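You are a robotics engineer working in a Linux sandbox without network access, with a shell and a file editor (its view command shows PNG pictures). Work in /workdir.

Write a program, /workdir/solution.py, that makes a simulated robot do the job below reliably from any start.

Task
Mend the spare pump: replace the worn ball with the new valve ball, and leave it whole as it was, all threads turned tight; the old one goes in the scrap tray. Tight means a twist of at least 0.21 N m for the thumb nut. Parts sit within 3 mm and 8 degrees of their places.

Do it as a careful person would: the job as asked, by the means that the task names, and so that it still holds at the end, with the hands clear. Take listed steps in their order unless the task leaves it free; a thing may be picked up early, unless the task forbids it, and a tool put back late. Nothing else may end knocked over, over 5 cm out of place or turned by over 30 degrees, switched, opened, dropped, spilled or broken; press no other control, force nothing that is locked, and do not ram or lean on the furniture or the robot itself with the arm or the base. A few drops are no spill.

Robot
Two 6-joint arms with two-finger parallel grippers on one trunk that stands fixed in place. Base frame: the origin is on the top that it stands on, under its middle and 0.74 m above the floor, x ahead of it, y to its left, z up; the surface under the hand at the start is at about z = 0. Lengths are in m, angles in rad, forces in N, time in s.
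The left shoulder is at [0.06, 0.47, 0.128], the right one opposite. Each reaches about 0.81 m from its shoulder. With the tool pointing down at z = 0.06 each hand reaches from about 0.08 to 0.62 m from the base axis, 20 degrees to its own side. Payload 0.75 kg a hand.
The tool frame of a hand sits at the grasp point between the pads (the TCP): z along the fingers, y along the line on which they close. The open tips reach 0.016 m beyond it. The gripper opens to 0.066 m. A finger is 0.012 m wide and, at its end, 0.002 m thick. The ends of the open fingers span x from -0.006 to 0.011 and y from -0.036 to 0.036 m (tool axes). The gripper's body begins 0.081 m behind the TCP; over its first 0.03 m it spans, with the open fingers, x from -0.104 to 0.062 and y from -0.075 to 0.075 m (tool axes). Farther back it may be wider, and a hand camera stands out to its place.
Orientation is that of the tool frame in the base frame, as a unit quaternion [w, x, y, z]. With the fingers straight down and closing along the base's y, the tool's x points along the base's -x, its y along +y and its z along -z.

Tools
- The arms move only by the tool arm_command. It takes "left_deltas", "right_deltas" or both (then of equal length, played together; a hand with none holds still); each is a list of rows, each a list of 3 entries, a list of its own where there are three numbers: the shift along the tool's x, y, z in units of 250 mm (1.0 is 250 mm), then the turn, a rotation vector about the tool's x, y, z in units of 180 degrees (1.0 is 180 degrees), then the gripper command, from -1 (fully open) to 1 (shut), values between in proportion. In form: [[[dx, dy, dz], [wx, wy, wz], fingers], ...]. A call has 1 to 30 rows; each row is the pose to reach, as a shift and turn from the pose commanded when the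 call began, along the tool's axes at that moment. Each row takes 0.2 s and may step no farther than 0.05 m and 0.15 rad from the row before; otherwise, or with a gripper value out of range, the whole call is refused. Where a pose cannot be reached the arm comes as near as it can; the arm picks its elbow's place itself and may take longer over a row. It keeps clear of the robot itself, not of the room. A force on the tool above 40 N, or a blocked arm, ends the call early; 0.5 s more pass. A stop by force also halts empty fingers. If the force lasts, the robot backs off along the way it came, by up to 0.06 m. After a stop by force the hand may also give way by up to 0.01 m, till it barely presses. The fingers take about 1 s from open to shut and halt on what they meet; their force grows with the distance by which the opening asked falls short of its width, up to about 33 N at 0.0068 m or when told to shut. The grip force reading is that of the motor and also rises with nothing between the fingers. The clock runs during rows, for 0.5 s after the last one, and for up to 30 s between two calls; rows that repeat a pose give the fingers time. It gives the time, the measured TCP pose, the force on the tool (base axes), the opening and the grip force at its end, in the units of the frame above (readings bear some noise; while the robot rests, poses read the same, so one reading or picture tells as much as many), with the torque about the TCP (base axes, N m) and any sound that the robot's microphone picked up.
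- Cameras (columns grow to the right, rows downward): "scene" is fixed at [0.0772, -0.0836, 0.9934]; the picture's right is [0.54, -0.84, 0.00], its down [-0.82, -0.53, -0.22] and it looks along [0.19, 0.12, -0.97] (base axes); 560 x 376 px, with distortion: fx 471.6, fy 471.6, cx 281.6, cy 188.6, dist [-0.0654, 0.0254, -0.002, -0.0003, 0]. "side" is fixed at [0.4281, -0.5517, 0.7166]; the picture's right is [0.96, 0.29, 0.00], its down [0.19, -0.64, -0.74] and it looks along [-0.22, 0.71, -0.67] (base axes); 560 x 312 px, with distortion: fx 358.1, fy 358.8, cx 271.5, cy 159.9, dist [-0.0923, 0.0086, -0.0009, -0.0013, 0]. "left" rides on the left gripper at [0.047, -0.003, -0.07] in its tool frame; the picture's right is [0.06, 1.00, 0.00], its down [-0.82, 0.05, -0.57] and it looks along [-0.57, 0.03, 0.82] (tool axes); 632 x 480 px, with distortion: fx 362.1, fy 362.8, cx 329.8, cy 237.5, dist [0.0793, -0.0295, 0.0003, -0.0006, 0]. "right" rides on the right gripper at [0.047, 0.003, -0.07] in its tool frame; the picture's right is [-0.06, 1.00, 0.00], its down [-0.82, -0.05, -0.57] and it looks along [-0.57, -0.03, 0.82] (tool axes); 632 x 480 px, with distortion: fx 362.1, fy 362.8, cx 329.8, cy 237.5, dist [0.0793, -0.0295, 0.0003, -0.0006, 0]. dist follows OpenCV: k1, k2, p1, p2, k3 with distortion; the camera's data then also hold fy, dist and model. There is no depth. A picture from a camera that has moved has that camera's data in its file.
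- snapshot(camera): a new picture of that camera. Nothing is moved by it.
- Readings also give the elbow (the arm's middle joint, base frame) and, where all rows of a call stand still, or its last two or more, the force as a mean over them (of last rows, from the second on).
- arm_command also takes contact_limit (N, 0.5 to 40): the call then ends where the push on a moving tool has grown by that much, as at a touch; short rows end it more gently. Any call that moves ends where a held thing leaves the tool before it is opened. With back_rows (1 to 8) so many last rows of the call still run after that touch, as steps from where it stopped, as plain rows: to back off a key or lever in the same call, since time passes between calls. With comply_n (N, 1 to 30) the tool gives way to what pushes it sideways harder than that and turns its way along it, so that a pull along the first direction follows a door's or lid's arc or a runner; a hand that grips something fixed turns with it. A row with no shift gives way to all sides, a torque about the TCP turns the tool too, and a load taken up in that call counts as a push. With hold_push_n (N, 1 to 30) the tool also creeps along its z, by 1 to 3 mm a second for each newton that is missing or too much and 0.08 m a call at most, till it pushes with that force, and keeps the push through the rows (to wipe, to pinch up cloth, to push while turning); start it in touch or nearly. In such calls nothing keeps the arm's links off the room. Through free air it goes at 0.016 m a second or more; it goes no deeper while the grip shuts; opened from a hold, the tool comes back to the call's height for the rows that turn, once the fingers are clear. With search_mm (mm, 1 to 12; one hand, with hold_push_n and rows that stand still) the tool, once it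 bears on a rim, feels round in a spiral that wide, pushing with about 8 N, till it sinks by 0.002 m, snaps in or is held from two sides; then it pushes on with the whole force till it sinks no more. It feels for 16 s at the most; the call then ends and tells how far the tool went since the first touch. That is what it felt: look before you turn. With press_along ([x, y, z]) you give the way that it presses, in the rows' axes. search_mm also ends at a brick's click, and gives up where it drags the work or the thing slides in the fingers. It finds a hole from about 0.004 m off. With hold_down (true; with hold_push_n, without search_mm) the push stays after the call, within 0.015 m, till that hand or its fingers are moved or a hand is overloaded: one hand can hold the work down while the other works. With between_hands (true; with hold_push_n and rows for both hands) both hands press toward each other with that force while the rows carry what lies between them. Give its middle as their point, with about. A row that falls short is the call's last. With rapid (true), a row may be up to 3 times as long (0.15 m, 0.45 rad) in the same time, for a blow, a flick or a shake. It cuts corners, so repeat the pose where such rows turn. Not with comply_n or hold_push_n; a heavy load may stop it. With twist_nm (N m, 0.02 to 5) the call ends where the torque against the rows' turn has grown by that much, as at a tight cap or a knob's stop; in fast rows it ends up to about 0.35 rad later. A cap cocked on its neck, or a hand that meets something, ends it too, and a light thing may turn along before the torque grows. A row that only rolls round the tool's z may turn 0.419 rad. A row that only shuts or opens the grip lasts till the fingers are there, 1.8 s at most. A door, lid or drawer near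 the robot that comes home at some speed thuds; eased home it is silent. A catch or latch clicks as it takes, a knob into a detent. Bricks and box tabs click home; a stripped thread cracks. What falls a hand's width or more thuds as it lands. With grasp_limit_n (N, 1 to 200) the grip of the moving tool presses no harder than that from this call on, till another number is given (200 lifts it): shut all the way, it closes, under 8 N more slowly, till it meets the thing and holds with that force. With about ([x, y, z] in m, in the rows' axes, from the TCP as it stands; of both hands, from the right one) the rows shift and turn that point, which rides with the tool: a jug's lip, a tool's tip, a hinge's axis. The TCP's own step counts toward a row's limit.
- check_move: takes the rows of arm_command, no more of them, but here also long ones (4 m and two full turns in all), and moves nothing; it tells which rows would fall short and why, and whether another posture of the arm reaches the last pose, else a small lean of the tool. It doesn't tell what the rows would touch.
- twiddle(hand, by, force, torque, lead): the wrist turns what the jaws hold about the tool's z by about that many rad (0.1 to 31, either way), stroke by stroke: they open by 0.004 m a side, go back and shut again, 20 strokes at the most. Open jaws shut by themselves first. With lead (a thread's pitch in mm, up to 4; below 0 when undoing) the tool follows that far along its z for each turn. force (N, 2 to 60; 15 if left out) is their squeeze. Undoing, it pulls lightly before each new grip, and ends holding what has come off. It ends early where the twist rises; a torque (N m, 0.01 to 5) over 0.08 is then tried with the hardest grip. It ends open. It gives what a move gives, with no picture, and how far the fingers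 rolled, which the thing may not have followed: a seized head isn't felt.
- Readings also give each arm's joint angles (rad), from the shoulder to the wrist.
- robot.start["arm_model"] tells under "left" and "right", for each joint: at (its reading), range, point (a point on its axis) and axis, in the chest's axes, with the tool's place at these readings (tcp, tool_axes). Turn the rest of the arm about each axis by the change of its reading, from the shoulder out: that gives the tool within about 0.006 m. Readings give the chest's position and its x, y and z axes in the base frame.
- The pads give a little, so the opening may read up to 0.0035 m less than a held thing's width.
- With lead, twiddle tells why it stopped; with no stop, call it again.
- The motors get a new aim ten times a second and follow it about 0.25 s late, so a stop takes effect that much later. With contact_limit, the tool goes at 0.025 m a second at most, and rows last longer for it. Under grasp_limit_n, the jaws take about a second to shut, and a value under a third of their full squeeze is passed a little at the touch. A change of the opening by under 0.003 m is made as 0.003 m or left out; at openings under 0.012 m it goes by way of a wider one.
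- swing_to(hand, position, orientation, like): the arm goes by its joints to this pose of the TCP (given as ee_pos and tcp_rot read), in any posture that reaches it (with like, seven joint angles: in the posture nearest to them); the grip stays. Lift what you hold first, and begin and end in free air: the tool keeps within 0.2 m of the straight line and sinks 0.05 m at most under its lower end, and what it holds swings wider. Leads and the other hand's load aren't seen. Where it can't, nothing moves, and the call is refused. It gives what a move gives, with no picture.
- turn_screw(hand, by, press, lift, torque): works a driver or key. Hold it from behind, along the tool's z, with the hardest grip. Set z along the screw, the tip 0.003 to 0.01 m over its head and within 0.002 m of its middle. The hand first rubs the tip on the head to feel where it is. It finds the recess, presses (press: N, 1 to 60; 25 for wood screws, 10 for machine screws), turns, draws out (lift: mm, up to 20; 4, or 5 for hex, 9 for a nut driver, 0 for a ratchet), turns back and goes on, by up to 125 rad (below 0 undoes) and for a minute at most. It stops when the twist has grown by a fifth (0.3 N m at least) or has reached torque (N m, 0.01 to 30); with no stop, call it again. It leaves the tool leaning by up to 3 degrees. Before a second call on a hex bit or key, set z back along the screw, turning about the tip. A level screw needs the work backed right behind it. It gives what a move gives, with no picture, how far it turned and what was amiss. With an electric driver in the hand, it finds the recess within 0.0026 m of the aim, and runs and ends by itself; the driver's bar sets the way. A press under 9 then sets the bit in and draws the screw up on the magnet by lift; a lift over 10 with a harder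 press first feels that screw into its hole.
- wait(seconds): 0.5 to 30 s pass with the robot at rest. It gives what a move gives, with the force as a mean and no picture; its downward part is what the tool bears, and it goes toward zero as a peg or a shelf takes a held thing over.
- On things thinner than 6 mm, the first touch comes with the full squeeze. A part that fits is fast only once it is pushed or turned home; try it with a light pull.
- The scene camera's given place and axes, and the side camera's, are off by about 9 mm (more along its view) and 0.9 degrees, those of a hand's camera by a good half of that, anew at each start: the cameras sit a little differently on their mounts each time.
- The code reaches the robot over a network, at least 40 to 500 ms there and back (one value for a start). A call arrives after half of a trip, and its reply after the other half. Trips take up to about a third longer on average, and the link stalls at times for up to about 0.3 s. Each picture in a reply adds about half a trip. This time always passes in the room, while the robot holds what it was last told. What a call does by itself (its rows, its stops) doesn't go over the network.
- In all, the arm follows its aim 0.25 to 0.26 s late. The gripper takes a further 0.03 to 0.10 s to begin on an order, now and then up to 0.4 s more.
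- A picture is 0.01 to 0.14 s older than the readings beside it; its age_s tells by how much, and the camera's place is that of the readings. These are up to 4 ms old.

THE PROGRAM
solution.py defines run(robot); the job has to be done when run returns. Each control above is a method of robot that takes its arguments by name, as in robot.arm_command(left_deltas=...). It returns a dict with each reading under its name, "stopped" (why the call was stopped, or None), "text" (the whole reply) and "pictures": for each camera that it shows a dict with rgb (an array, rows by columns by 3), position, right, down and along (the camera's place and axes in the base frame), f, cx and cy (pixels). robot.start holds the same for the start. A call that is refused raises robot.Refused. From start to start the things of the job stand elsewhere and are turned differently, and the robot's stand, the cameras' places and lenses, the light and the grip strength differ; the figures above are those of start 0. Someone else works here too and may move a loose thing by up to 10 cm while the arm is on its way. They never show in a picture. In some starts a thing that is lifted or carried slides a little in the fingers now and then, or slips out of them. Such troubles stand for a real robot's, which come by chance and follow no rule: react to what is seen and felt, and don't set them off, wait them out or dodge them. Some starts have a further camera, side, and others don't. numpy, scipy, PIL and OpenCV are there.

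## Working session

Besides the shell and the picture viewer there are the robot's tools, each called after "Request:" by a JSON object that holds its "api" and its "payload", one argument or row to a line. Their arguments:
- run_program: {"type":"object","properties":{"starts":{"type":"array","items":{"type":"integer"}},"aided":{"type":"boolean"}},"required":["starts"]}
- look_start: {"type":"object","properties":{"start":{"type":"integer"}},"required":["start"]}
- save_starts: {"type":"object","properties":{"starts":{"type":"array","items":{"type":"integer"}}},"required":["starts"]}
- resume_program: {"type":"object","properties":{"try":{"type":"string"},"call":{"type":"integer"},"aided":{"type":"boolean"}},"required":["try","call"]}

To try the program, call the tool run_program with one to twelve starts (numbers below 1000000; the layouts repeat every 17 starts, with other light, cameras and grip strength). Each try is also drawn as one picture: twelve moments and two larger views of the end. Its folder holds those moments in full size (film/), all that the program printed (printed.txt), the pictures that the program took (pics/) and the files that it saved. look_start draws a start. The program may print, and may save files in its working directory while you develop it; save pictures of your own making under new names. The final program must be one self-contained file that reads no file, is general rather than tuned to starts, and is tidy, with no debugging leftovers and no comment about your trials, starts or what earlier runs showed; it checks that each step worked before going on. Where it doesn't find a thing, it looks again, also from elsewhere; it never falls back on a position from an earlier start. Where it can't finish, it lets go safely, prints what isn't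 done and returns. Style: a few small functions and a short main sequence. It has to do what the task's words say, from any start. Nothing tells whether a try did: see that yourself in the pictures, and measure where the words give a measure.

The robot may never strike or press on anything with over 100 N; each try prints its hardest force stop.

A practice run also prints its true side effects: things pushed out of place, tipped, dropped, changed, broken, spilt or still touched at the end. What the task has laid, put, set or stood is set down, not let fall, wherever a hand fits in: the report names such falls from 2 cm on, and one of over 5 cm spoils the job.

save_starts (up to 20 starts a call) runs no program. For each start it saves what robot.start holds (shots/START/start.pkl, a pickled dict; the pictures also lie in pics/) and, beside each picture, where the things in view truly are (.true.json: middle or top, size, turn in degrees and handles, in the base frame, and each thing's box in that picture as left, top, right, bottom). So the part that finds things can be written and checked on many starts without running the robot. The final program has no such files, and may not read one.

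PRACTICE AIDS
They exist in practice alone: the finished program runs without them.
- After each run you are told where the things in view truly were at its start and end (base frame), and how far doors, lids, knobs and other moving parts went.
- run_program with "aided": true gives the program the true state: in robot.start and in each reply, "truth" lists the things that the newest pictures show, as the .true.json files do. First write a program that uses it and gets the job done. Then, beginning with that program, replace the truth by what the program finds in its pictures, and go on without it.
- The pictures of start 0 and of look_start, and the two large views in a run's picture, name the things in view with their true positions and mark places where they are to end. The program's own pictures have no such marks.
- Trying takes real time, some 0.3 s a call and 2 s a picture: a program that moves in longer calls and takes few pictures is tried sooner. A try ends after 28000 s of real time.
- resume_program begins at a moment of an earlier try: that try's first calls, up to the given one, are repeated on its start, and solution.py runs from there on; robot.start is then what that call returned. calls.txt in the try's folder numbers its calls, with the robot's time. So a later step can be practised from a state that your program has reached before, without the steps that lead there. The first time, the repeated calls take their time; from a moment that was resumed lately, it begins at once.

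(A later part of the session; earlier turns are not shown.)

```bash
cd /workdir && cat src/80_steps.py dev/m1.py
```

```text
# ---------------------------------------------------------------- handling parts

def reach_for(bench, part, prices):
    """Bring the open fingers round a part, looking at it on the way; returns the arm."""
    for _ in range(4):
        arm, grasp, _ = hover(bench, part, prices)
        arm.move(backed(part.frame @ grasp, 0.035))
        if spot(bench, arm, part, 0.008):
            arm.settle(backed(part.frame @ grasp, 0.02), 2 * MM, 5 * MM, 6)
            arm.settle(backed(part.frame @ grasp, 0.008), 2 * MM, 5 * MM, 2)
            arm.settle(part.frame @ grasp, MM, 1.5 * MM, 7)
            if (part.fitted or spot(bench, arm, part, 0.005)) and size(arm.miss(part.frame @ grasp)[:3]) < 5 * MM:
                return arm
        bench.failed.append(bench.chosen)
        arm.move(backed(arm.tool, 0.06))
    raise Mishap(f"the hand does not get to the {part.name}")


def lift_off(arm, part):
    """Grip a part and draw it clear of the pump; False where it is held fast."""
    arm.grip(part.width - PINCH, grasp_limit_n=200)
    st(arm, 'grip')  #D
    if abs(arm.width - part.width + 2 * MM) > 3.7 * MM:
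        raise Mishap(f"the fingers did not get hold of the {part.name}")
    arm.load, arm.hold, part.fitted = part, inv(arm.tool) @ part.frame, False
    if part.frame[2, 3] > DECK / 2 and not arm.lift(part.place[2, 3] + part.entry + 2 * MM - part.frame[2, 3]):
        arm.unload().fitted = True
    return not part.fitted


def pick_up(bench, part, prices):
    """Get a part into a hand, unless it is in one, and see how it is held; returns the arm."""
    if not bench.holder(part) and not lift_off(reach_for(bench, part, prices), part):
        raise Mishap(f"the {part.name} is stuck")
    check_hold(bench.holder(part))
    return bench.holder(part)


def let_go(arm):
    """Open the fingers round the load and draw back."""
    arm.unload()
    arm.nudge(UP * 2.5 * MM)
    arm.grip(arm.width + SLACK)
    st(arm, 'open')  #D
    arm.move(backed(arm.tool, 0.06))


def carry(bench, arm, frame, height):
    """Take the load to a height above a pose; returns the pose as turned to suit the hand."""
    tool = bench.choose(arm.load, arm.load.placings(frame, arm.hold), {arm: 0})[1]
    bench.visit(arm, raised(tool, height))
    return tool @ arm.hold


def set_down(arm, frame):
    """Put the load down by touch at a pose just below it."""
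    part, tool = arm.load, frame @ inv(arm.hold)
    arm.settle(raised(tool, 0.012), 3 * MM, 5 * MM, 3)
    if not arm.lower(raised(tool, -0.025)):
        raise Mishap(f"nothing bears the {part.name}")
    let_go(arm)
    part.frame = pose((*part.frame[:2, 3], part.bottom(frame) - part.bottom(np.eye(4))), UP * heading(part.frame))


def comes_easy(arm, frame):
    """Whether an arm can stand its load at a pose with its wrist far from the ends of its range."""
    return any(not cost and arm.reaches(tool) and abs(arm.posture(tool)[5]) < 2
               for tool, cost in arm.load.placings(frame, arm.hold))


def free_place(bench, part, arms=None, helpers=()):
    """The arm and the pose on the bare table that suit a part best; any helpers have to reach it too."""
    arms = arms or [arm for arm, price in bench.prices(part, bench.pump @ part.place).items() if price < 3]
    askew = any(arm.load is part and not arm.holds_straight() for arm in arms)
    room, manifold, best = np.minimum(bench.room, bench.headroom - (0.09 if askew else 0.04)), bench.manifold, []
    if manifold.fitted and part is not manifold:
        kept = free_place(bench, manifold)[1]
        room = np.minimum(room, MANIFOLD[0].at(kept).distances(GRID))
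    for yaw in np.radians(np.arange(-90, 91, 15)) if part is manifold else [0]:
        end = np.int32(np.round(np.array([np.cos(yaw), -np.sin(yaw)]) * 21 * (part is manifold)))
        line = cv2.line(np.zeros((43, 43), np.uint8), (21 - end).tolist(), (21 + end).tolist(), 1)
        spare = cv2.erode(room, line) - (0.055 if part is manifold else 0.045)
        for arm in arms:
            spans = np.array([size(GRID[..., :2] - each.shoulder[:2]) for each in (arm, *helpers)])
            score = (np.minimum(3 * spare, 0.2 * spare).clip(max=0.006)
                     - 0.07 * size(GRID - bench.pump[:3, 3] - (0, arm.sign * 0.2, 0))
                     - (np.abs(spans - 0.38) - 0.12).clip(0).max(0) * (0.3 if helpers else 1)
                     - 0.004 * abs(yaw) - 0.1 * size(arm.shoulder - apply(bench.pump, part.place[:3, 3])))
            frame = pose(GRID.reshape(-1, 3)[score.argmax()], UP * yaw)
            best.append((score.max() + 0.1 * (askew and comes_easy(arm, frame)), arm, frame))
            best[-1] += (spare.ravel()[score.argmax()],)  #D
    say('free', part.name, [(e[1].side, e[2][:2, 3], round(np.degrees(heading(e[2]))), round(e[3], 3)) for e in [max(best, key=lambda entry: entry[0])]])  #D
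    arm, frame = max(best, key=lambda entry: entry[0])[1:3]
    return arm, raised(frame, -part.bottom(frame))


def park(bench, arm, helpers=()):
    """Stand the load on a free place on the table; one that is held askew comes to rest as it may."""
    part = arm.load
    frame = carry(bench, arm, free_place(bench, part, [arm], helpers)[1], 0.035)
    check_hold(arm)
    part.lost = not arm.holds_straight()
    set_down(arm, frame)
    spot(bench, arm, part)
    if part.lost:
        raise Mishap(f"the {part.name} is not where it was put")
    take_stock(bench)


def fetch(bench, part, frame):
    """Get a part straight into a hand that can put it at a pose; returns the arm."""
    prices = bench.prices(part, frame)
    for _ in range(4):
        arm = pick_up(bench, part, prices)
        if prices[arm] < DEAR and arm.holds_straight():
            return arm
        park(bench, arm, bench.arms if prices[arm] >= DEAR else ())
    raise Mishap(f"no hand gets a good grip on the {part.name}")


def take_off(bench, part):
    """Take a part off the pump and stand it on the table."""
    if part.shape is NUT and part.fitted:
        unscrew(bench, part)
    park(bench, pick_up(bench, part, bench.favour(free_place(bench, part)[0])))


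def scrap(bench, ball):
    """Lay a ball in the scrap tray."""
    for _ in range(4):
        if not (ball.fitted or bench.holder(ball)) and red_round(hover(bench, ball)[2], ball.frame, 11):
            return
        bench.tray = look_round(bench, find_tray, "scrap tray")
        target = raised(bench.tray, 4 * MM + BALL_RADIUS)
        arm = fetch(bench, ball, target)
        frame = carry(bench, arm, target, 0.045)
        if red_round(check_hold(arm).without(ball.solids()), frame, 40):
            set_down(arm, frame)
    raise Mishap(f"the {ball.name} is not in the scrap tray")


def line_up(bench, arm):
    """Bring the load just above its place on the pump; returns the pose that it is to have there.

    The manifold hides the pump from the hand's camera, so it is held a little aside for the first look.
    """
    part = arm.load
    frame = carry(bench, arm, bench.pump @ part.place, part.entry + 0.028 + 4 * MM * part.weight)
    if part.shape is MANIFOLD:
        arm.nudge(arm.tool[:3, 0] * (-0.028, -0.028, 0))
    bench.sight(arm, check_hold(arm), (0.004, 0.03))
    for height in (0.015, 0.006):
        goal = raised(frame, part.entry + height) @ inv(arm.hold)
        if not arm.holds_straight():
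            break
        arm.nudge(arm.miss(goal) * (1, 1, 0, 1, 1, 1))
        arm.lower(goal)
        with contextlib.suppress(Mishap):
            bench.sight(arm, check_hold(arm), (0.002, 0.01))
        cmp('held', bench, part, arm.tool @ arm.hold)  #D
    if not arm.holds_straight():
        raise Mishap(f"the {part.name} has shifted in the fingers")
    return frame


def insert(bench, arm, short):
    """Lower the load into its place on the pump, or to that far short of it, and let go."""
    part, frame = arm.load, line_up(bench, arm)
    arm.lower(raised(frame, short - 0.008) @ inv(arm.hold))
    for feel in (False, True, True, None):
        if (arm.tool @ arm.hold)[2, 3] < frame[2, 3] + short + 2.8 * MM:
            return let_go(arm)
        if feel:
            arm.send(np.zeros((5, 6)), hold_push_n=5, search_mm=4)
        check_hold(arm)
        cmp('stuck', bench, part, arm.tool @ arm.hold)  #D
    raise Mishap(f"the {part.name} does not go into its place")


def inspect(bench, part, short):
    """See that a part sits in its place, or no more than that far short of it."""
    hover(bench, part, bench.favour(min(bench.arms, key=lambda arm: size(gap(arm.tool, part.frame)[:3]))))
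    off = gap(bench.pump @ part.place, part.frame)
    part.fitted = bool(part.fitted and size(off[:2]) < 2.2 * MM and -3.5 * MM < off[2] < short + 3.5 * MM
                       and angle(part.frame[:3, 2], UP) < 0.06)
    if not part.fitted:
        raise Mishap(f"the {part.name} does not sit in its place")


def put_on(bench, part, short=0.0):
    """Bring a part to its place on the pump, or that far short of it."""
    if not part.fitted:
        insert(bench, fetch(bench, part, bench.pump @ part.place), short)
        part.frame, part.fitted, part.lost = raised(bench.pump @ part.place, short), True, False
    inspect(bench, part, short)


# ---------------------------------------------------------------- the nuts

def stroke(arm, nut, way, squeeze, **options):
    """Turn a nut by the wrist's whole range: off (way 1) or on (way -1)."""
    arm.grip(nut.width + 10 * MM)
    miss = apply(nut.frame, UP * (nut.waist + PAD)) - arm.tool[:3, 3]
    st(arm, 'loose ' + str((miss * 1000).round(1)))  #D
    if size(miss * (1, 1, 0.5)) > MM:
        arm.nudge(miss / 2)
    arm.roll_to(-way * ROLL)
    if arm.stopped:
        raise Mishap(f"the hand cannot turn round the {nut.name}")
    arm.grip(nut.width - PINCH, grasp_limit_n=squeeze)
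    arm.roll_to(way * ROLL, way * PITCH * UP, **options)
    st(arm, 'stroke')  #D
    height = nut.frame[2, 3] + (arm.posture(arm.read)[5] + way * ROLL) / (2 * np.pi) * PITCH
    nut.frame[2, 3] = np.clip(height, nut.place[2, 3], nut.place[2, 3] + THREAD)


def unscrew(bench, nut):
    """Turn a nut till it lifts off its stud."""
    arm = reach_for(bench, nut, bench.favour(bench.arms[bench.nuts.index(nut)]))
    for _ in range(12):
        stroke(arm, nut, 1, 200)
        if nut.frame[2, 3] - nut.place[2, 3] > THREAD - 0.6 * MM and lift_off(arm, nut):
            return
    raise Mishap(f"the {nut.name} does not come off")


def tighten(arm, nut):
    """Turn a nut on in small steps with the hardest grip; True once the twist is well above what counts as tight."""
    arm.grip(nut.width + 10 * MM)
    arm.roll_to(0.5)
    arm.grip(nut.width - PINCH, grasp_limit_n=200)
    twists = [0.0]
    for _ in range(20):
        arm.roll_to(arm.posture(arm.aim)[5] - 0.03)
        twists.append(arm.torque[2])
        if np.mean(twists[-2:]) > 1.7 * TIGHT or len(twists) > 8 and max(twists) < TIGHT / 2:
            break
    say('tight', np.array(twists))  #D
    return np.convolve(twists, (0.5, 0.5)).max() > 1.35 * TIGHT


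def screw_on(bench, nut):
    """Set a nut on its stud, run it down with a light grip and turn it tight."""
    put_on(bench, nut, THREAD)
    arm = reach_for(bench, nut, bench.favour(bench.arms[bench.nuts.index(nut)]))
    for _ in range(11):
        stroke(arm, nut, -1, 10 + 5 * bench.attempt, twist_nm=0.1)
        if arm.stopped and tighten(arm, nut):
            break
    else:
        raise Mishap(f"the {nut.name} does not get tight")
    arm.grip(nut.width + SLACK)
    arm.move(backed(arm.tool, 0.06))
    inspect(bench, nut, THREAD)
    if nut.frame[2, 3] > nut.place[2, 3] + 0.55 * THREAD:
        take_off(bench, nut)
        raise Mishap(f"the {nut.name} jammed before it was home")


# ---------------------------------------------------------------- the job

def withdraw(bench):
    """Open the fingers that hold no load and take the arms out of the way."""
    for arm in bench.arms:
        if not arm.load and arm.holding():
            arm.grip(min(WIDE, arm.width + 12 * MM))
    bench.make_way()


def persist(bench, step, part):
    """Do a step, starting it afresh after a mishap."""
    bench.failed = []
    for attempt in range(8):
        bench.attempt = attempt
        try:
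            if attempt:
                withdraw(bench)
            return step(bench, part)
        except (Mishap, bench.robot.Refused) as mishap:
            print(f"Mishap: {mishap}.")
            bench.failed.append(bench.chosen)
            say('MISHAP', mishap)  #D
    raise Trouble("a step failed again and again")


def clear_hands(bench):
    """Put down whatever is still held and withdraw."""
    for arm in bench.arms:
        with contextlib.suppress(Trouble, bench.robot.Refused):
            if arm.load:
                park(bench, arm)
    with contextlib.suppress(Trouble, bench.robot.Refused):
        withdraw(bench)


def run(robot):
    bench = Bench(robot)
    steps = [(find, bench.new_ball), *((take_off, nut) for nut in bench.nuts), (take_off, bench.manifold),
             (single_out, bench.worn_ball), (take_off, bench.cages[0]), (scrap, bench.worn_ball),
             *((put_on, part) for part in (bench.new_ball, *bench.cages, bench.manifold)),
             *((screw_on, nut) for nut in (*bench.nuts, bench.nuts[0]))]
    try:
        while steps:
            persist(bench, *steps[0])
            steps.pop(0)
        print("The pump is mended.")
    except (Trouble, robot.Refused) as trouble:
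        undone = "; ".join(f"{step.__name__.replace('_', ' ')} the {part.name}" for step, part in steps)
        print(f"Stopped: {trouble}. Not done: {undone}.")
    clear_hands(bench)
```

```bash
cd /workdir && cat src/10_geom.py src/20_shape.py src/25_parts.py src/40_arm.py src/50_scene.py
```

```text
import contextlib
import copy
import itertools

import cv2
import numpy as np
from scipy.spatial.transform import Rotation

MM = 0.001
UP = np.array([0.0, 0.0, 1.0])


class Trouble(Exception):
    """The job cannot go on."""


class Mishap(Trouble):
    """A step did not work out and may be tried again."""


# ---------------------------------------------------------------- poses

def pose(place=(0, 0, 0), turn=(0, 0, 0)):
    """A 4 x 4 pose from a place and a rotation vector."""
    frame = np.eye(4)
    frame[:3, :3] = cv2.Rodrigues(np.array(turn, float))[0]
    frame[:3, 3] = place
    return frame


def inv(frame):
    return np.linalg.inv(frame)


def apply(frame, points):
    return np.asarray(points) @ frame[:3, :3].T + frame[:3, 3]


def nudged(frame, change):
    """The frame shifted by change[:3] and turned about its origin by change[3:], in its parent's axes."""
    result = pose(frame[:3, 3] + change[:3], change[3:] if len(change) > 3 else (0, 0, 0))
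    result[:3, :3] = result[:3, :3] @ frame[:3, :3]
    return result


def raised(frame, height):
    return nudged(frame, UP * height)


def backed(tool, distance):
    return tool @ pose(-UP * distance)


def gap(start, end):
    """The change with which nudged takes start to end."""
    return np.r_[end[:3, 3] - start[:3, 3], Rotation.from_matrix(end[:3, :3] @ start[:3, :3].T).as_rotvec()]


def size(vector):
    return np.linalg.norm(vector, axis=-1)


def unit(vector):
    return vector / np.maximum(size(vector), 1e-12)[..., None]


def heading(frame):
    return np.arctan2(-frame[0, 1], frame[1, 1])


def angle(one, other):
    return np.arctan2(size(np.cross(one, other)), np.dot(one, other))


def downward(place, yaw=0.0):
    """The tool pose with the fingers straight down; at yaw 0 they close along y."""
    return pose(place, (0, 0, yaw)) @ pose(turn=(0, np.pi, 0))


# ---------------------------------------------------------------- shapes

class Solid:
    """A convex body through stacked rings of corners: its faces, and points along its edges."""

    def __init__(self, rings, drawn=True):
        rings = np.array(rings) * MM
        ahead = np.roll(rings, -1, 1)
        walls = unit(np.cross(ahead[:-1] - rings[:-1], rings[1:] - rings[:-1]))
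        lid = np.broadcast_to(unit(rings[-1].mean(0) - rings[0].mean(0)), rings[:1].shape)
        faces = np.concatenate([-lid, walls, lid])
        self.corners = rings.reshape(-1, 3)
        self.normals = np.vstack([-lid[0, 0], *walls, lid[0, 0]])
        self.offsets = np.sum(self.normals * np.vstack([rings[0, 0], *rings[:-1], rings[-1, 0]]), 1)
        edges = np.concatenate([np.stack([rings, ahead, faces[:-1], faces[1:]], 2),
                                np.stack([rings[:-1], rings[1:], np.roll(walls, 1, 1), walls], 2)])
        start, end, one, other = edges.reshape(-1, 4, 3).transpose(1, 0, 2)
        counts = np.maximum(1, np.round(size(end - start) / (2 * MM))).astype(int) * drawn
        index = np.repeat(np.arange(len(counts)), counts)
        share = (np.cumsum(counts)[index] - np.arange(len(index)) - 0.5) / counts[index]
        run = (end - start)[index]
        self.edges = np.stack([start[index] + share[:, None] * run, unit(run), one[index], other[index]], 1)

    def at(self, frame):
        """A copy of the body at another pose."""
        other = copy.copy(self)
        other.corners = apply(frame, self.corners)
        other.normals = self.normals @ frame[:3, :3].T
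        other.offsets = self.offsets + other.normals @ frame[:3, 3]
        other.edges = self.edges @ frame[:3, :3].T
        other.edges[:, 0] += frame[:3, 3]
        return other

    def distances(self, points):
        return (points @ self.normals.T - self.offsets).max(-1)

    def hides(self, points, eye):
        """Which points lie behind or in the body, as seen from the eye."""
        out = points @ self.normals.T - self.offsets + 0.05 * MM
        rate = (eye - points) @ self.normals.T + 1e-12
        share = -out / rate
        return np.where(rate < 0, share, 0).max(1).clip(0) < np.where(rate > 0, share, 1).min(1)


def turned(profile, y=0.0, sides=40, x=0.0, drawn=True):
    """An upright body of revolution, or a prism, from (radius, height) pairs in mm."""
    angles = np.arange(sides) * 2 * np.pi / sides
    return Solid([[(x + r * np.cos(a), y + r * np.sin(a), z) for a in angles] for r, z in profile], drawn)


def block(half_x, half_y, low, high, drawn=True):
    """An upright box, in mm."""
    corners = ((1, 1), (-1, 1), (-1, -1), (1, -1))
    return Solid([[(a * half_x, b * half_y, z) for a, b in corners] for z in (low, high)], drawn)


def placed(shape, frame):
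    return [solid.at(frame) for solid in shape]


def outline(shape, eye):
    """Points on the outlines and creases of a list of solids that the eye sees, and their directions."""
    points, along, one, other = np.concatenate([solid.edges for solid in shape]).transpose(1, 0, 2)
    view = unit(eye - points)
    first, second = np.sum(one * view, 1), np.sum(other * view, 1)
    crease = (np.sum(one * other, 1) < 0.85) & (np.minimum(first, second) > 0.15)
    index = np.flatnonzero(((first > 0) != (second > 0)) | crease)
    for solid in shape:
        index = index[~solid.hides(points[index], eye)]
    return points[index], along[index]


# ---------------------------------------------------------------- the parts, each upright on its own origin

DECK, PLATE, COLLAR, STUD_Y, SEAT_Y = np.array([88, 10, 8, 110, 45]) * MM
THREAD, PITCH, BALL_RADIUS = np.array([8, 1.25, 11]) * MM
TIGHT = 0.21

BODY = [block(27, 128, 72, 88), block(51.2, 110, 0, 4), block(37, 36, 8, 66, False), block(30, 88, 8, 68, False)]
BODY += [turned([(4, 88), (4, 113)], y, sides=16) for y in (110, -110)]
BODY += [turned([(17.5, 88), (17.5, 96)], y) for y in (45, -45)]
MANIFOLD = [block(27, 128, 0, 10), turned([(15, 50), (15, 68)], sides=6), turned([(6.8, 68), (6.8, 68.06)]),
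            block(12, 25, 18, 42, False), block(9, 9, 40, 50, False)]
MANIFOLD += [turned([(23.6, 10), (23.6, 43.3), (20, 47.3)], y) for y in (45, -45)]
NUT = [turned([(8.5, 0), (8.5, 13)]), turned([(13.85, 13), (13.85, 22.4), (13.15, 24)], sides=72),
       turned([(5.1, -0.06), (4.3, 24.06)], sides=30)]
CAGE = [turned([(17, 26.1), (17, 27.7), (14.4, 30.2)]), turned([(8.85, 30.2), (8.85, 30.26)], sides=24),
        turned([(16.6, 4), (16.6, 27)]), turned([(17, 0.1), (17, 8)]), turned([(14, 0.04), (14, 0.1)])]
BALL = [turned([(11 * np.sin(a), -11 * np.cos(a)) for a in np.linspace(0.1, np.pi - 0.1, 16)], sides=30)]
TRAY = [block(45, 60, 0, 4)]
TRAY += [block(2, 60, 0, 30).at(pose((x, 0, 0))) for x in (-0.043, 0.043)]
TRAY += [block(45, 2, 0, 30).at(pose((0, y, 0))) for y in (-0.058, 0.058)]
REST = [block(20, 75, 0, 12)]
LEAFLET = [Solid([[(96, 210, 0), (-96, 210, 0), (-96, -210, 0), (96, -210, 0)],
                  [(46, 210, 265), (42, 210, 265), (42, -210, 265), (46, -210, 265)]], False)]
WALLS = [block(600, 50, 0, 600, False).at(pose((0, 0.63, 0))), block(50, 900, 0, 600, False).at(pose((0.49, 0, 0)))]
ROBOT = [turned([(55, 0), (55, 12), (40, 45)], sides=12), turned([(26, 0), (26, 800)], sides=12)]
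ROBOT += [turned([(105, 0), (105, 30), (70, 180)], y, 12, 60) for y in (470, -470)]


# ---------------------------------------------------------------- the arms

WIDE, WRIST, LINKS, STRETCH, CRUISE = 0.066, 0.2, 0.606, 0.596, 0.225
BEND, ROLL, JUT = 2.14, 2.9, 0.022


def hand_points(opening):
    """Points on the fingers, the camera, the gripper's body and the wrist, in the tool frame."""
    finger = np.linspace([(8, 2, 16), (-3, 2, 16), (8, 0, 16), (-3, 0, 16)],
                         [(21, 34, -55), (-27, 34, -55), (21, 5, -55), (-27, 5, -55)], 8)
    finger = finger.reshape(-1, 3) + (0, opening / MM / 2, 0)
    boxes = (np.mgrid[25:72:3j, -22:22:3j, -58:-57], np.mgrid[-104:62:8j, -75:75:7j, -111:-81:2j],
             np.mgrid[-55:55:3j, -55:55:3j, -240:-140:4j])
    return np.vstack([finger, finger * (1, -1, 1), *(box.reshape(3, -1).T for box in boxes)]) * MM


def lean_of(tool):
    """The turn that takes the fingers from straight down to their direction."""
    return unit(np.cross(-UP, tool[:3, 2])) * angle(-UP, tool[:3, 2])


class Arm:
    """One arm. aim is the commanded pose of its tool, read what the motors tell, tool where it truly is.

    load is the part in its fingers and hold that part's pose in the tool frame.
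    """

    def __init__(self, robot, side):
        self.robot, self.side, self.sign = robot, side, 1 if side == "left" else -1
        self.shoulder = np.add(robot.start["arm_model"][side]["point"][1], robot.start["chest position"])
        self.mount = (pose((0.047, -0.0029 * self.sign, -0.07), (0, 0, -0.06 * self.sign))
                      @ pose(turn=(0, -np.radians(35), 0)) @ pose(turn=(0, 0, np.pi / 2)))
        self.home = downward(self.shoulder * (1, 0.9, 0) + (0.22, 0, 0.27))
        self.error = np.zeros((2, 3))
        self.opening, self.cast, self.load, self.hold = WIDE, None, None, np.eye(4)
        self.note(robot.start)
        self.aim, self.unsure, self.stops = self.read, True, 0

    def note(self, reply):
        turn = Rotation.from_quat(np.roll(reply[self.side + "_tcp_rot"], -1)).as_rotvec()
        self.read = pose(reply[self.side + "_ee_pos"], turn)
        self.force = np.array(reply[self.side + "_force"])
        self.torque = np.array(reply[self.side + "_ft_torque"])
        self.width = reply[self.side + "_gripper_width"]
        self.joints = reply[self.side + "_joint angles"]
        self.stopped = "out of reach" if "out of reach" in reply["text"] else reply["stopped"]

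    def bearing(self, place):
        return np.arctan2(place[1] - self.shoulder[1], place[0] - self.shoulder[0])

    def plane(self, frame):
        """The axes that turn with the arm; the error of the readings is kept in these."""
        return pose(turn=UP * self.bearing(frame[:3, 3]))[:3, :3]

    def error_at(self, frame):
        return (self.error @ self.plane(frame).T).ravel()

    @property
    def tool(self):
        return nudged(self.read, self.error_at(self.read))

    @tool.setter
    def tool(self, frame):
        self.error = gap(self.read, frame).reshape(2, 3) @ self.plane(frame)

    def posture(self, frame):
        """A tool pose as place, lean (2) and the wrist's roll from the middle of its range."""
        lean = lean_of(frame)
        roll = heading(pose(turn=-lean) @ frame) - self.bearing(frame[:3, 3])
        return np.r_[frame[:3, 3], lean[:2], (roll + np.pi) % (2 * np.pi) - np.pi]

    def frame(self, posture):
        return nudged(downward(posture[:3], posture[5] + self.bearing(posture)), np.r_[0, 0, 0, posture[3:5], 0])

    def wrist(self, frame):
        return frame[:3, 3] - WRIST * frame[:3, 2] - self.shoulder

    def limits(self, frame):
        """The arm's stretch, how far its elbow juts out sideways, and the sizes of the wrist's three angles."""
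        wrist = self.wrist(frame)
        slope, fold = np.arcsin(unit(wrist)[2]), np.arccos(min(1, size(wrist) / LINKS))
        forearm = pose(turn=UP * np.arctan2(wrist[1], wrist[0])) @ pose(turn=(0, np.pi / 2 + fold - slope, 0))
        jut = self.sign * unit(wrist[:2])[1] * min(0, np.cos(slope + fold)) * LINKS / 2
        return size(wrist), jut, *np.abs(Rotation.from_matrix((inv(forearm) @ frame)[:3, :3]).as_euler("ZYZ"))

    def strain(self, frame):
        """A cost for the wrist's roll and the arm's stretch, steep near the limits."""
        stretch, jut, *_ = self.limits(frame)
        return 0.3 * abs(self.posture(frame)[5]) + 8 * stretch + 300 * max(0, stretch - 0.58, jut - JUT)

    def reaches(self, goal):
        """Whether the arm gets to a tool pose clear of the mast and well within its limits."""
        frame = nudged(goal, -self.error_at(goal))
        stretch, jut, twist, bend, roll = self.limits(frame)
        mast = size(np.linspace(self.shoulder, self.shoulder + self.wrist(frame), 20)[:, :2]).min()
        return (0.22 < stretch < STRETCH and jut < JUT and size(self.wrist(frame)[:2]) > 0.16 and mast > 0.075
                and twist < 1.25 and 0.3 < bend < BEND and max(roll, abs(self.posture(frame)[5])) < 2.7)

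    def within_reach(self, frame):
        """The pose, shifted outward till the elbow stays in, and leaned as far as it takes to reach it."""
        axis = unit(np.cross(frame[:3, 2], frame[:3, 3] - self.shoulder))
        for _ in range(200):
            stretch, jut, _, bend, _ = self.limits(frame)
            if jut > JUT:
                frame = nudged(frame, self.plane(frame)[:, 0] * MM)
            elif stretch > STRETCH or bend > BEND:
                frame = nudged(frame, np.r_[0, 0, 0, 0.008 * axis])
            else:
                return frame
        raise Mishap(f"the {self.side} arm does not reach {frame[:3, 3].round(2)}")

    def path(self, start, goals):
        """Poses from start through the goals, each no more than a row from the last."""
        frames = []
        for a, b in itertools.pairwise(map(self.posture, [start, *goals])):
            turn = size((b - a)[3:5]) + abs(b[5] + self.bearing(b) - a[5] - self.bearing(a))
            count = int(max(size((b - a)[:3]) / 0.04, turn / 0.13) + 0.999)
            frames += [self.within_reach(self.frame(p)) for p in np.linspace(a, b, count + 1)[1:]]
        return frames

    def send(self, changes, **options):
        """Play rows of shifts and turns in the tool's axes."""
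        rows = [[list(change[:3] / 0.25), list(change[3:] / np.pi), 1 - 2 * self.opening / WIDE] for change in changes]
        self.note(self.robot.arm_command(**{self.side + "_deltas": rows}, **options))
        self.aim = self.aim @ pose(changes[-1][:3], changes[-1][3:])
        lag = gap(self.read, self.aim)
        if self.stopped or "hold_push_n" in options or size(lag[:3]) > 0.05 or size(lag[3:]) > 0.15:
            self.aim, self.unsure = self.read, True
        self.mind_load()

    def mind_load(self):
        """Keep track of the load; one that is gone has fallen about where the hand is."""
        if self.load:
            self.load.frame = self.tool @ self.hold
        if self.load and not self.holding():
            self.load.lost = True
            raise Mishap(f"the {self.unload().name} slipped out of the fingers")

    def play(self, frames, **options):
        """Command these poses one after the other."""
        rows = [self.aim]
        for frame in frames:
            start, change = rows[-1], gap(rows[-1], frame)
            count = int(max(size(change[:3]) / 0.048, size(change[3:]) / 0.145)) + 1
            rows += [nudged(start, change * (k + 1) / count) for k in range(count)]
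        for first in range(1, len(rows), 20):
            self.send([gap(np.eye(4), inv(self.aim) @ row) for row in rows[first:first + 20]], **options)
            if self.stopped:
                self.stops += 1
                raise (Mishap if self.stops < 4 else Trouble)(f"the {self.side} arm was stopped: {self.stopped}")

    def move(self, *goals):
        """Take the true tool through the goals; it comes to rest a few millimetres off."""
        self.play(self.path(self.aim, [nudged(goal, -self.error_at(goal)) for goal in goals]))

    def route(self, goal):
        """The corners of a way up, across and down, or straight to a goal close by; off the table it backs out."""
        away, start = gap(self.tool, goal), backed(self.tool, max(0, 0.085 - self.tool[2, 3]))
        if size(away[:2]) < 0.02 and size(away[3:]) < 0.3:
            return self.tool, self.tool, goal
        height = CRUISE + 0.4 * self.hold[2, 3]
        return start, *(raised(frame, max(0, height - frame[2, 3])) for frame in (start, goal))

    def steady(self):
        """After a stop, a swing on the spot at home makes the commanded pose known again."""
        if self.unsure:
            turn = np.roll(Rotation.from_matrix(self.home[:3, :3]).as_quat(), 1)
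            self.note(self.robot.swing_to(hand=self.side, position=list(self.home[:3, 3]), orientation=list(turn),
                                          like=list(self.joints)))
            self.aim, self.unsure = self.home, False

    def miss(self, goal):
        """How far the load, or the empty tool, is from where it would be with the tool at the goal."""
        return gap(self.tool @ self.hold, goal @ self.hold)

    def nudge(self, change):
        self.play([self.within_reach(nudged(self.aim @ self.hold, change) @ inv(self.hold))])

    def settle(self, goal, across, upright, tries):
        """Work off what the joints' friction has left between the tool and the goal; give way to what is in the way."""
        for _ in range(tries):
            miss = self.miss(goal)
            st(self, 'settle ' + g6(miss))  #D
            if self.force[2] > 9:
                miss[2] = 4 * MM
                goal = raised(goal, self.tool[2, 3] + MM - goal[2, 3])
            elif size(miss[:2]) < across and abs(miss[2]) < upright or size(self.force) > 18:
                break
            self.nudge(miss * (0.8, 0.8, 0.8 * (abs(miss[2]) > upright / 2), 0.3, 0.3, 0.8))

    def lower(self, goal):
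        """Sink to the goal in small steps; True where something bears the load before that."""
        free = self.force[2]
        for _ in range(40):
            miss, height = self.miss(goal), self.read[2, 3]
            if miss[2] > -1.5 * MM:
                break
            self.nudge(np.r_[miss[:2] * 0.7, -3 * MM, miss[3:] * 0.5])
            st(self, 'lower ' + g6(self.miss(goal)))  #D
            if height - self.read[2, 3] > 2 * MM:
                free = min(self.force[2], free + 1)
            if self.force[2] - max(free, 0) > 6:
                return True
        return False

    def lift(self, height):
        """Draw the load straight up in small steps; False where it is held fast."""
        start, aim = self.tool, self.aim
        for _ in range(40):
            miss = self.miss(start)
            st(self, 'lift ' + g6(miss))  #D
            if -miss[2] > height:
                return True
            if self.force[2] < -12.5 - self.load.weight:
                break
            self.nudge(np.r_[miss[:2] * 0.7, 4 * MM if -miss[2] < 3 * MM else 7 * MM])
        self.play([aim])
        return False

    def grip(self, opening, **options):
        self.opening = opening
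        self.send([np.zeros(6)], **options)

    def holding(self):
        return self.width > self.opening + 2 * MM

    def holds_straight(self):
        return not self.load.lost and angle(self.hold[:3, 2], -UP) < 0.28

    def unload(self):
        part, self.load, self.hold = self.load, None, np.eye(4)
        return part

    def roll_to(self, roll, shift=(0, 0, 0), **options):
        """Turn about the tool's own axis, shifting a little on the way."""
        turn = roll - self.posture(self.aim)[5]
        change = np.r_[shift @ self.aim[:3, :3], 0, 0, -turn]
        self.send(np.linspace(np.zeros(6), change, int(abs(turn) / 0.415) + 2)[1:], **options)

    def look(self):
        picture = Picture(self.robot.snapshot(camera=self.side)["pictures"][self.side], self.cast)
        picture.frame = self.tool @ self.mount
        picture.blind = finger_mask(picture, self.mount, self.width)
        return picture

    def calibrate(self):
        """Learn how the camera sits on the hand, from the open fingers; against another background if need be."""
        for yaw in (0, -0.7, 0.7, -1.4):
            self.move(nudged(self.home, np.r_[0, 0, 0, UP * yaw * self.sign]))
            picture = Picture(self.robot.snapshot(camera=self.side)["pictures"][self.side])
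            mount, share = camera_mount(picture, self.mount, self.width)
            say('mount', share)  #D
            if share > 0.65:
                self.mount, self.cast = mount, picture.cast
                return
        raise Trouble(f"the {self.side} hand's camera does not make out the fingers")


# ---------------------------------------------------------------- the table

CELL = 0.005
GRID = np.dstack(np.meshgrid(np.arange(-0.06, 0.66, CELL), np.arange(-0.6, 0.6, CELL), 0, indexing="ij"))


def bare_table(picture):
    """For each grid cell, how far the bare table reaches round it."""
    pixels = picture.shows_at(GRID)
    tone = sample(cv2.GaussianBlur(picture.tone, (0, 0), 1), pixels)
    slope = np.hypot(*map(contrast, np.gradient(tone, axis=(0, 1))))
    even = (slope < max(0.018, 3 * np.median(slope))) & picture.clear(pixels)
    _, labels, stats, _ = cv2.connectedComponentsWithStats(cv2.medianBlur(even.astype(np.uint8), 3), connectivity=4)
    areas = np.r_[0, stats[1:, cv2.CC_STAT_AREA]]
    table = areas[labels] > areas.max() / 6
    return cv2.distanceTransform(np.pad(table, 1).astype(np.uint8), cv2.DIST_L2, 5)[1:-1, 1:-1] * CELL


def find_leaflet(picture):
    """The pose at which the leaflet's border is brighter inside than outside."""
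    rise = unit(np.array([0.138, 0, 0.265]))
    border = [((-0.096, y, 0), rise) for y in np.linspace(-0.19, 0.19, 14)]
    border += [((-0.096, 0.21 * side, 0) + rise * up, (0, -side, 0))
               for side in (1, -1) for up in np.linspace(0.02, 0.2, 6)]
    points, inward = np.moveaxis(np.array(border), 1, 0)
    places = GRID[70::2, 60:-60:2].reshape(-1, 1, 3)
    grey = picture.tone.mean(2)
    best = []
    for yaw in np.radians(np.arange(-45, 46, 2)):
        inner, outer = (sample(grey, picture.shows_at(places + apply(pose(turn=UP * yaw), points + inward * step)))
                        for step in (0.007, -0.011))
        score = (inner - outer).clip(-0.05, 0.08).mean(1)
        best.append((score.max(), pose(places[score.argmax(), 0], UP * yaw)))
    return max(best, key=lambda entry: entry[0])[1]


def find_slab(picture, marked, half_x, half_y, height):
    """The pose of a level rectangle that the marked pixels fill at a height, or None."""
    pixels = picture.shows_at(GRID + UP * height)
    evidence = np.float32((2 * sample(np.float32(marked), pixels) - 1) * picture.clear(pixels))
    offsets = GRID[:61, :61] - GRID[30, 30]
    best = [(0.3, None)]
    for yaw in np.radians(np.arange(-90, 90, 2)):
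        out = (np.abs(apply(pose(turn=-UP * yaw), offsets)[..., :2]) - (half_x, half_y)).max(2)
        inside, wider = ((0.5 - (out - margin) / CELL).clip(0, 1) for margin in (0, 0.015))
        score = (cv2.filter2D(evidence, -1, inside, borderType=cv2.BORDER_CONSTANT)
                 - cv2.filter2D(evidence.clip(0), -1, wider - inside, borderType=cv2.BORDER_CONSTANT)) / inside.sum()
        best.append((score.max(), pose(GRID.reshape(-1, 3)[score.argmax()], UP * yaw)))
    return max(best, key=lambda entry: entry[0])[1]


def find_tray(picture):
    return find_slab(picture, coloured(picture, "red"), 0.045, 0.06, 0.02)


def find_pump(picture):
    """The pose of the whole pump, from the manifold's plate with the nuts on it, or None."""
    whole = BODY + placed(MANIFOLD, pose(UP * DECK))
    whole += [solid for y in (STUD_Y, -STUD_Y) for solid in placed(NUT, pose((0, y, DECK + PLATE)))]
    frame = find_slab(picture, coloured(picture, "slate") | coloured(picture, "brass"), 0.027, 0.128, DECK + PLATE)
    if frame is None:
        return None
    leeway = 0.01, 0.01, 0.01, 0.005, 0.005, 0.1
    seen, _ = locate(picture, whole, inv(picture.frame) @ frame, leeway, 0.6, (4, 3, 2, 2))
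    return None if seen is None else picture.frame @ seen
```

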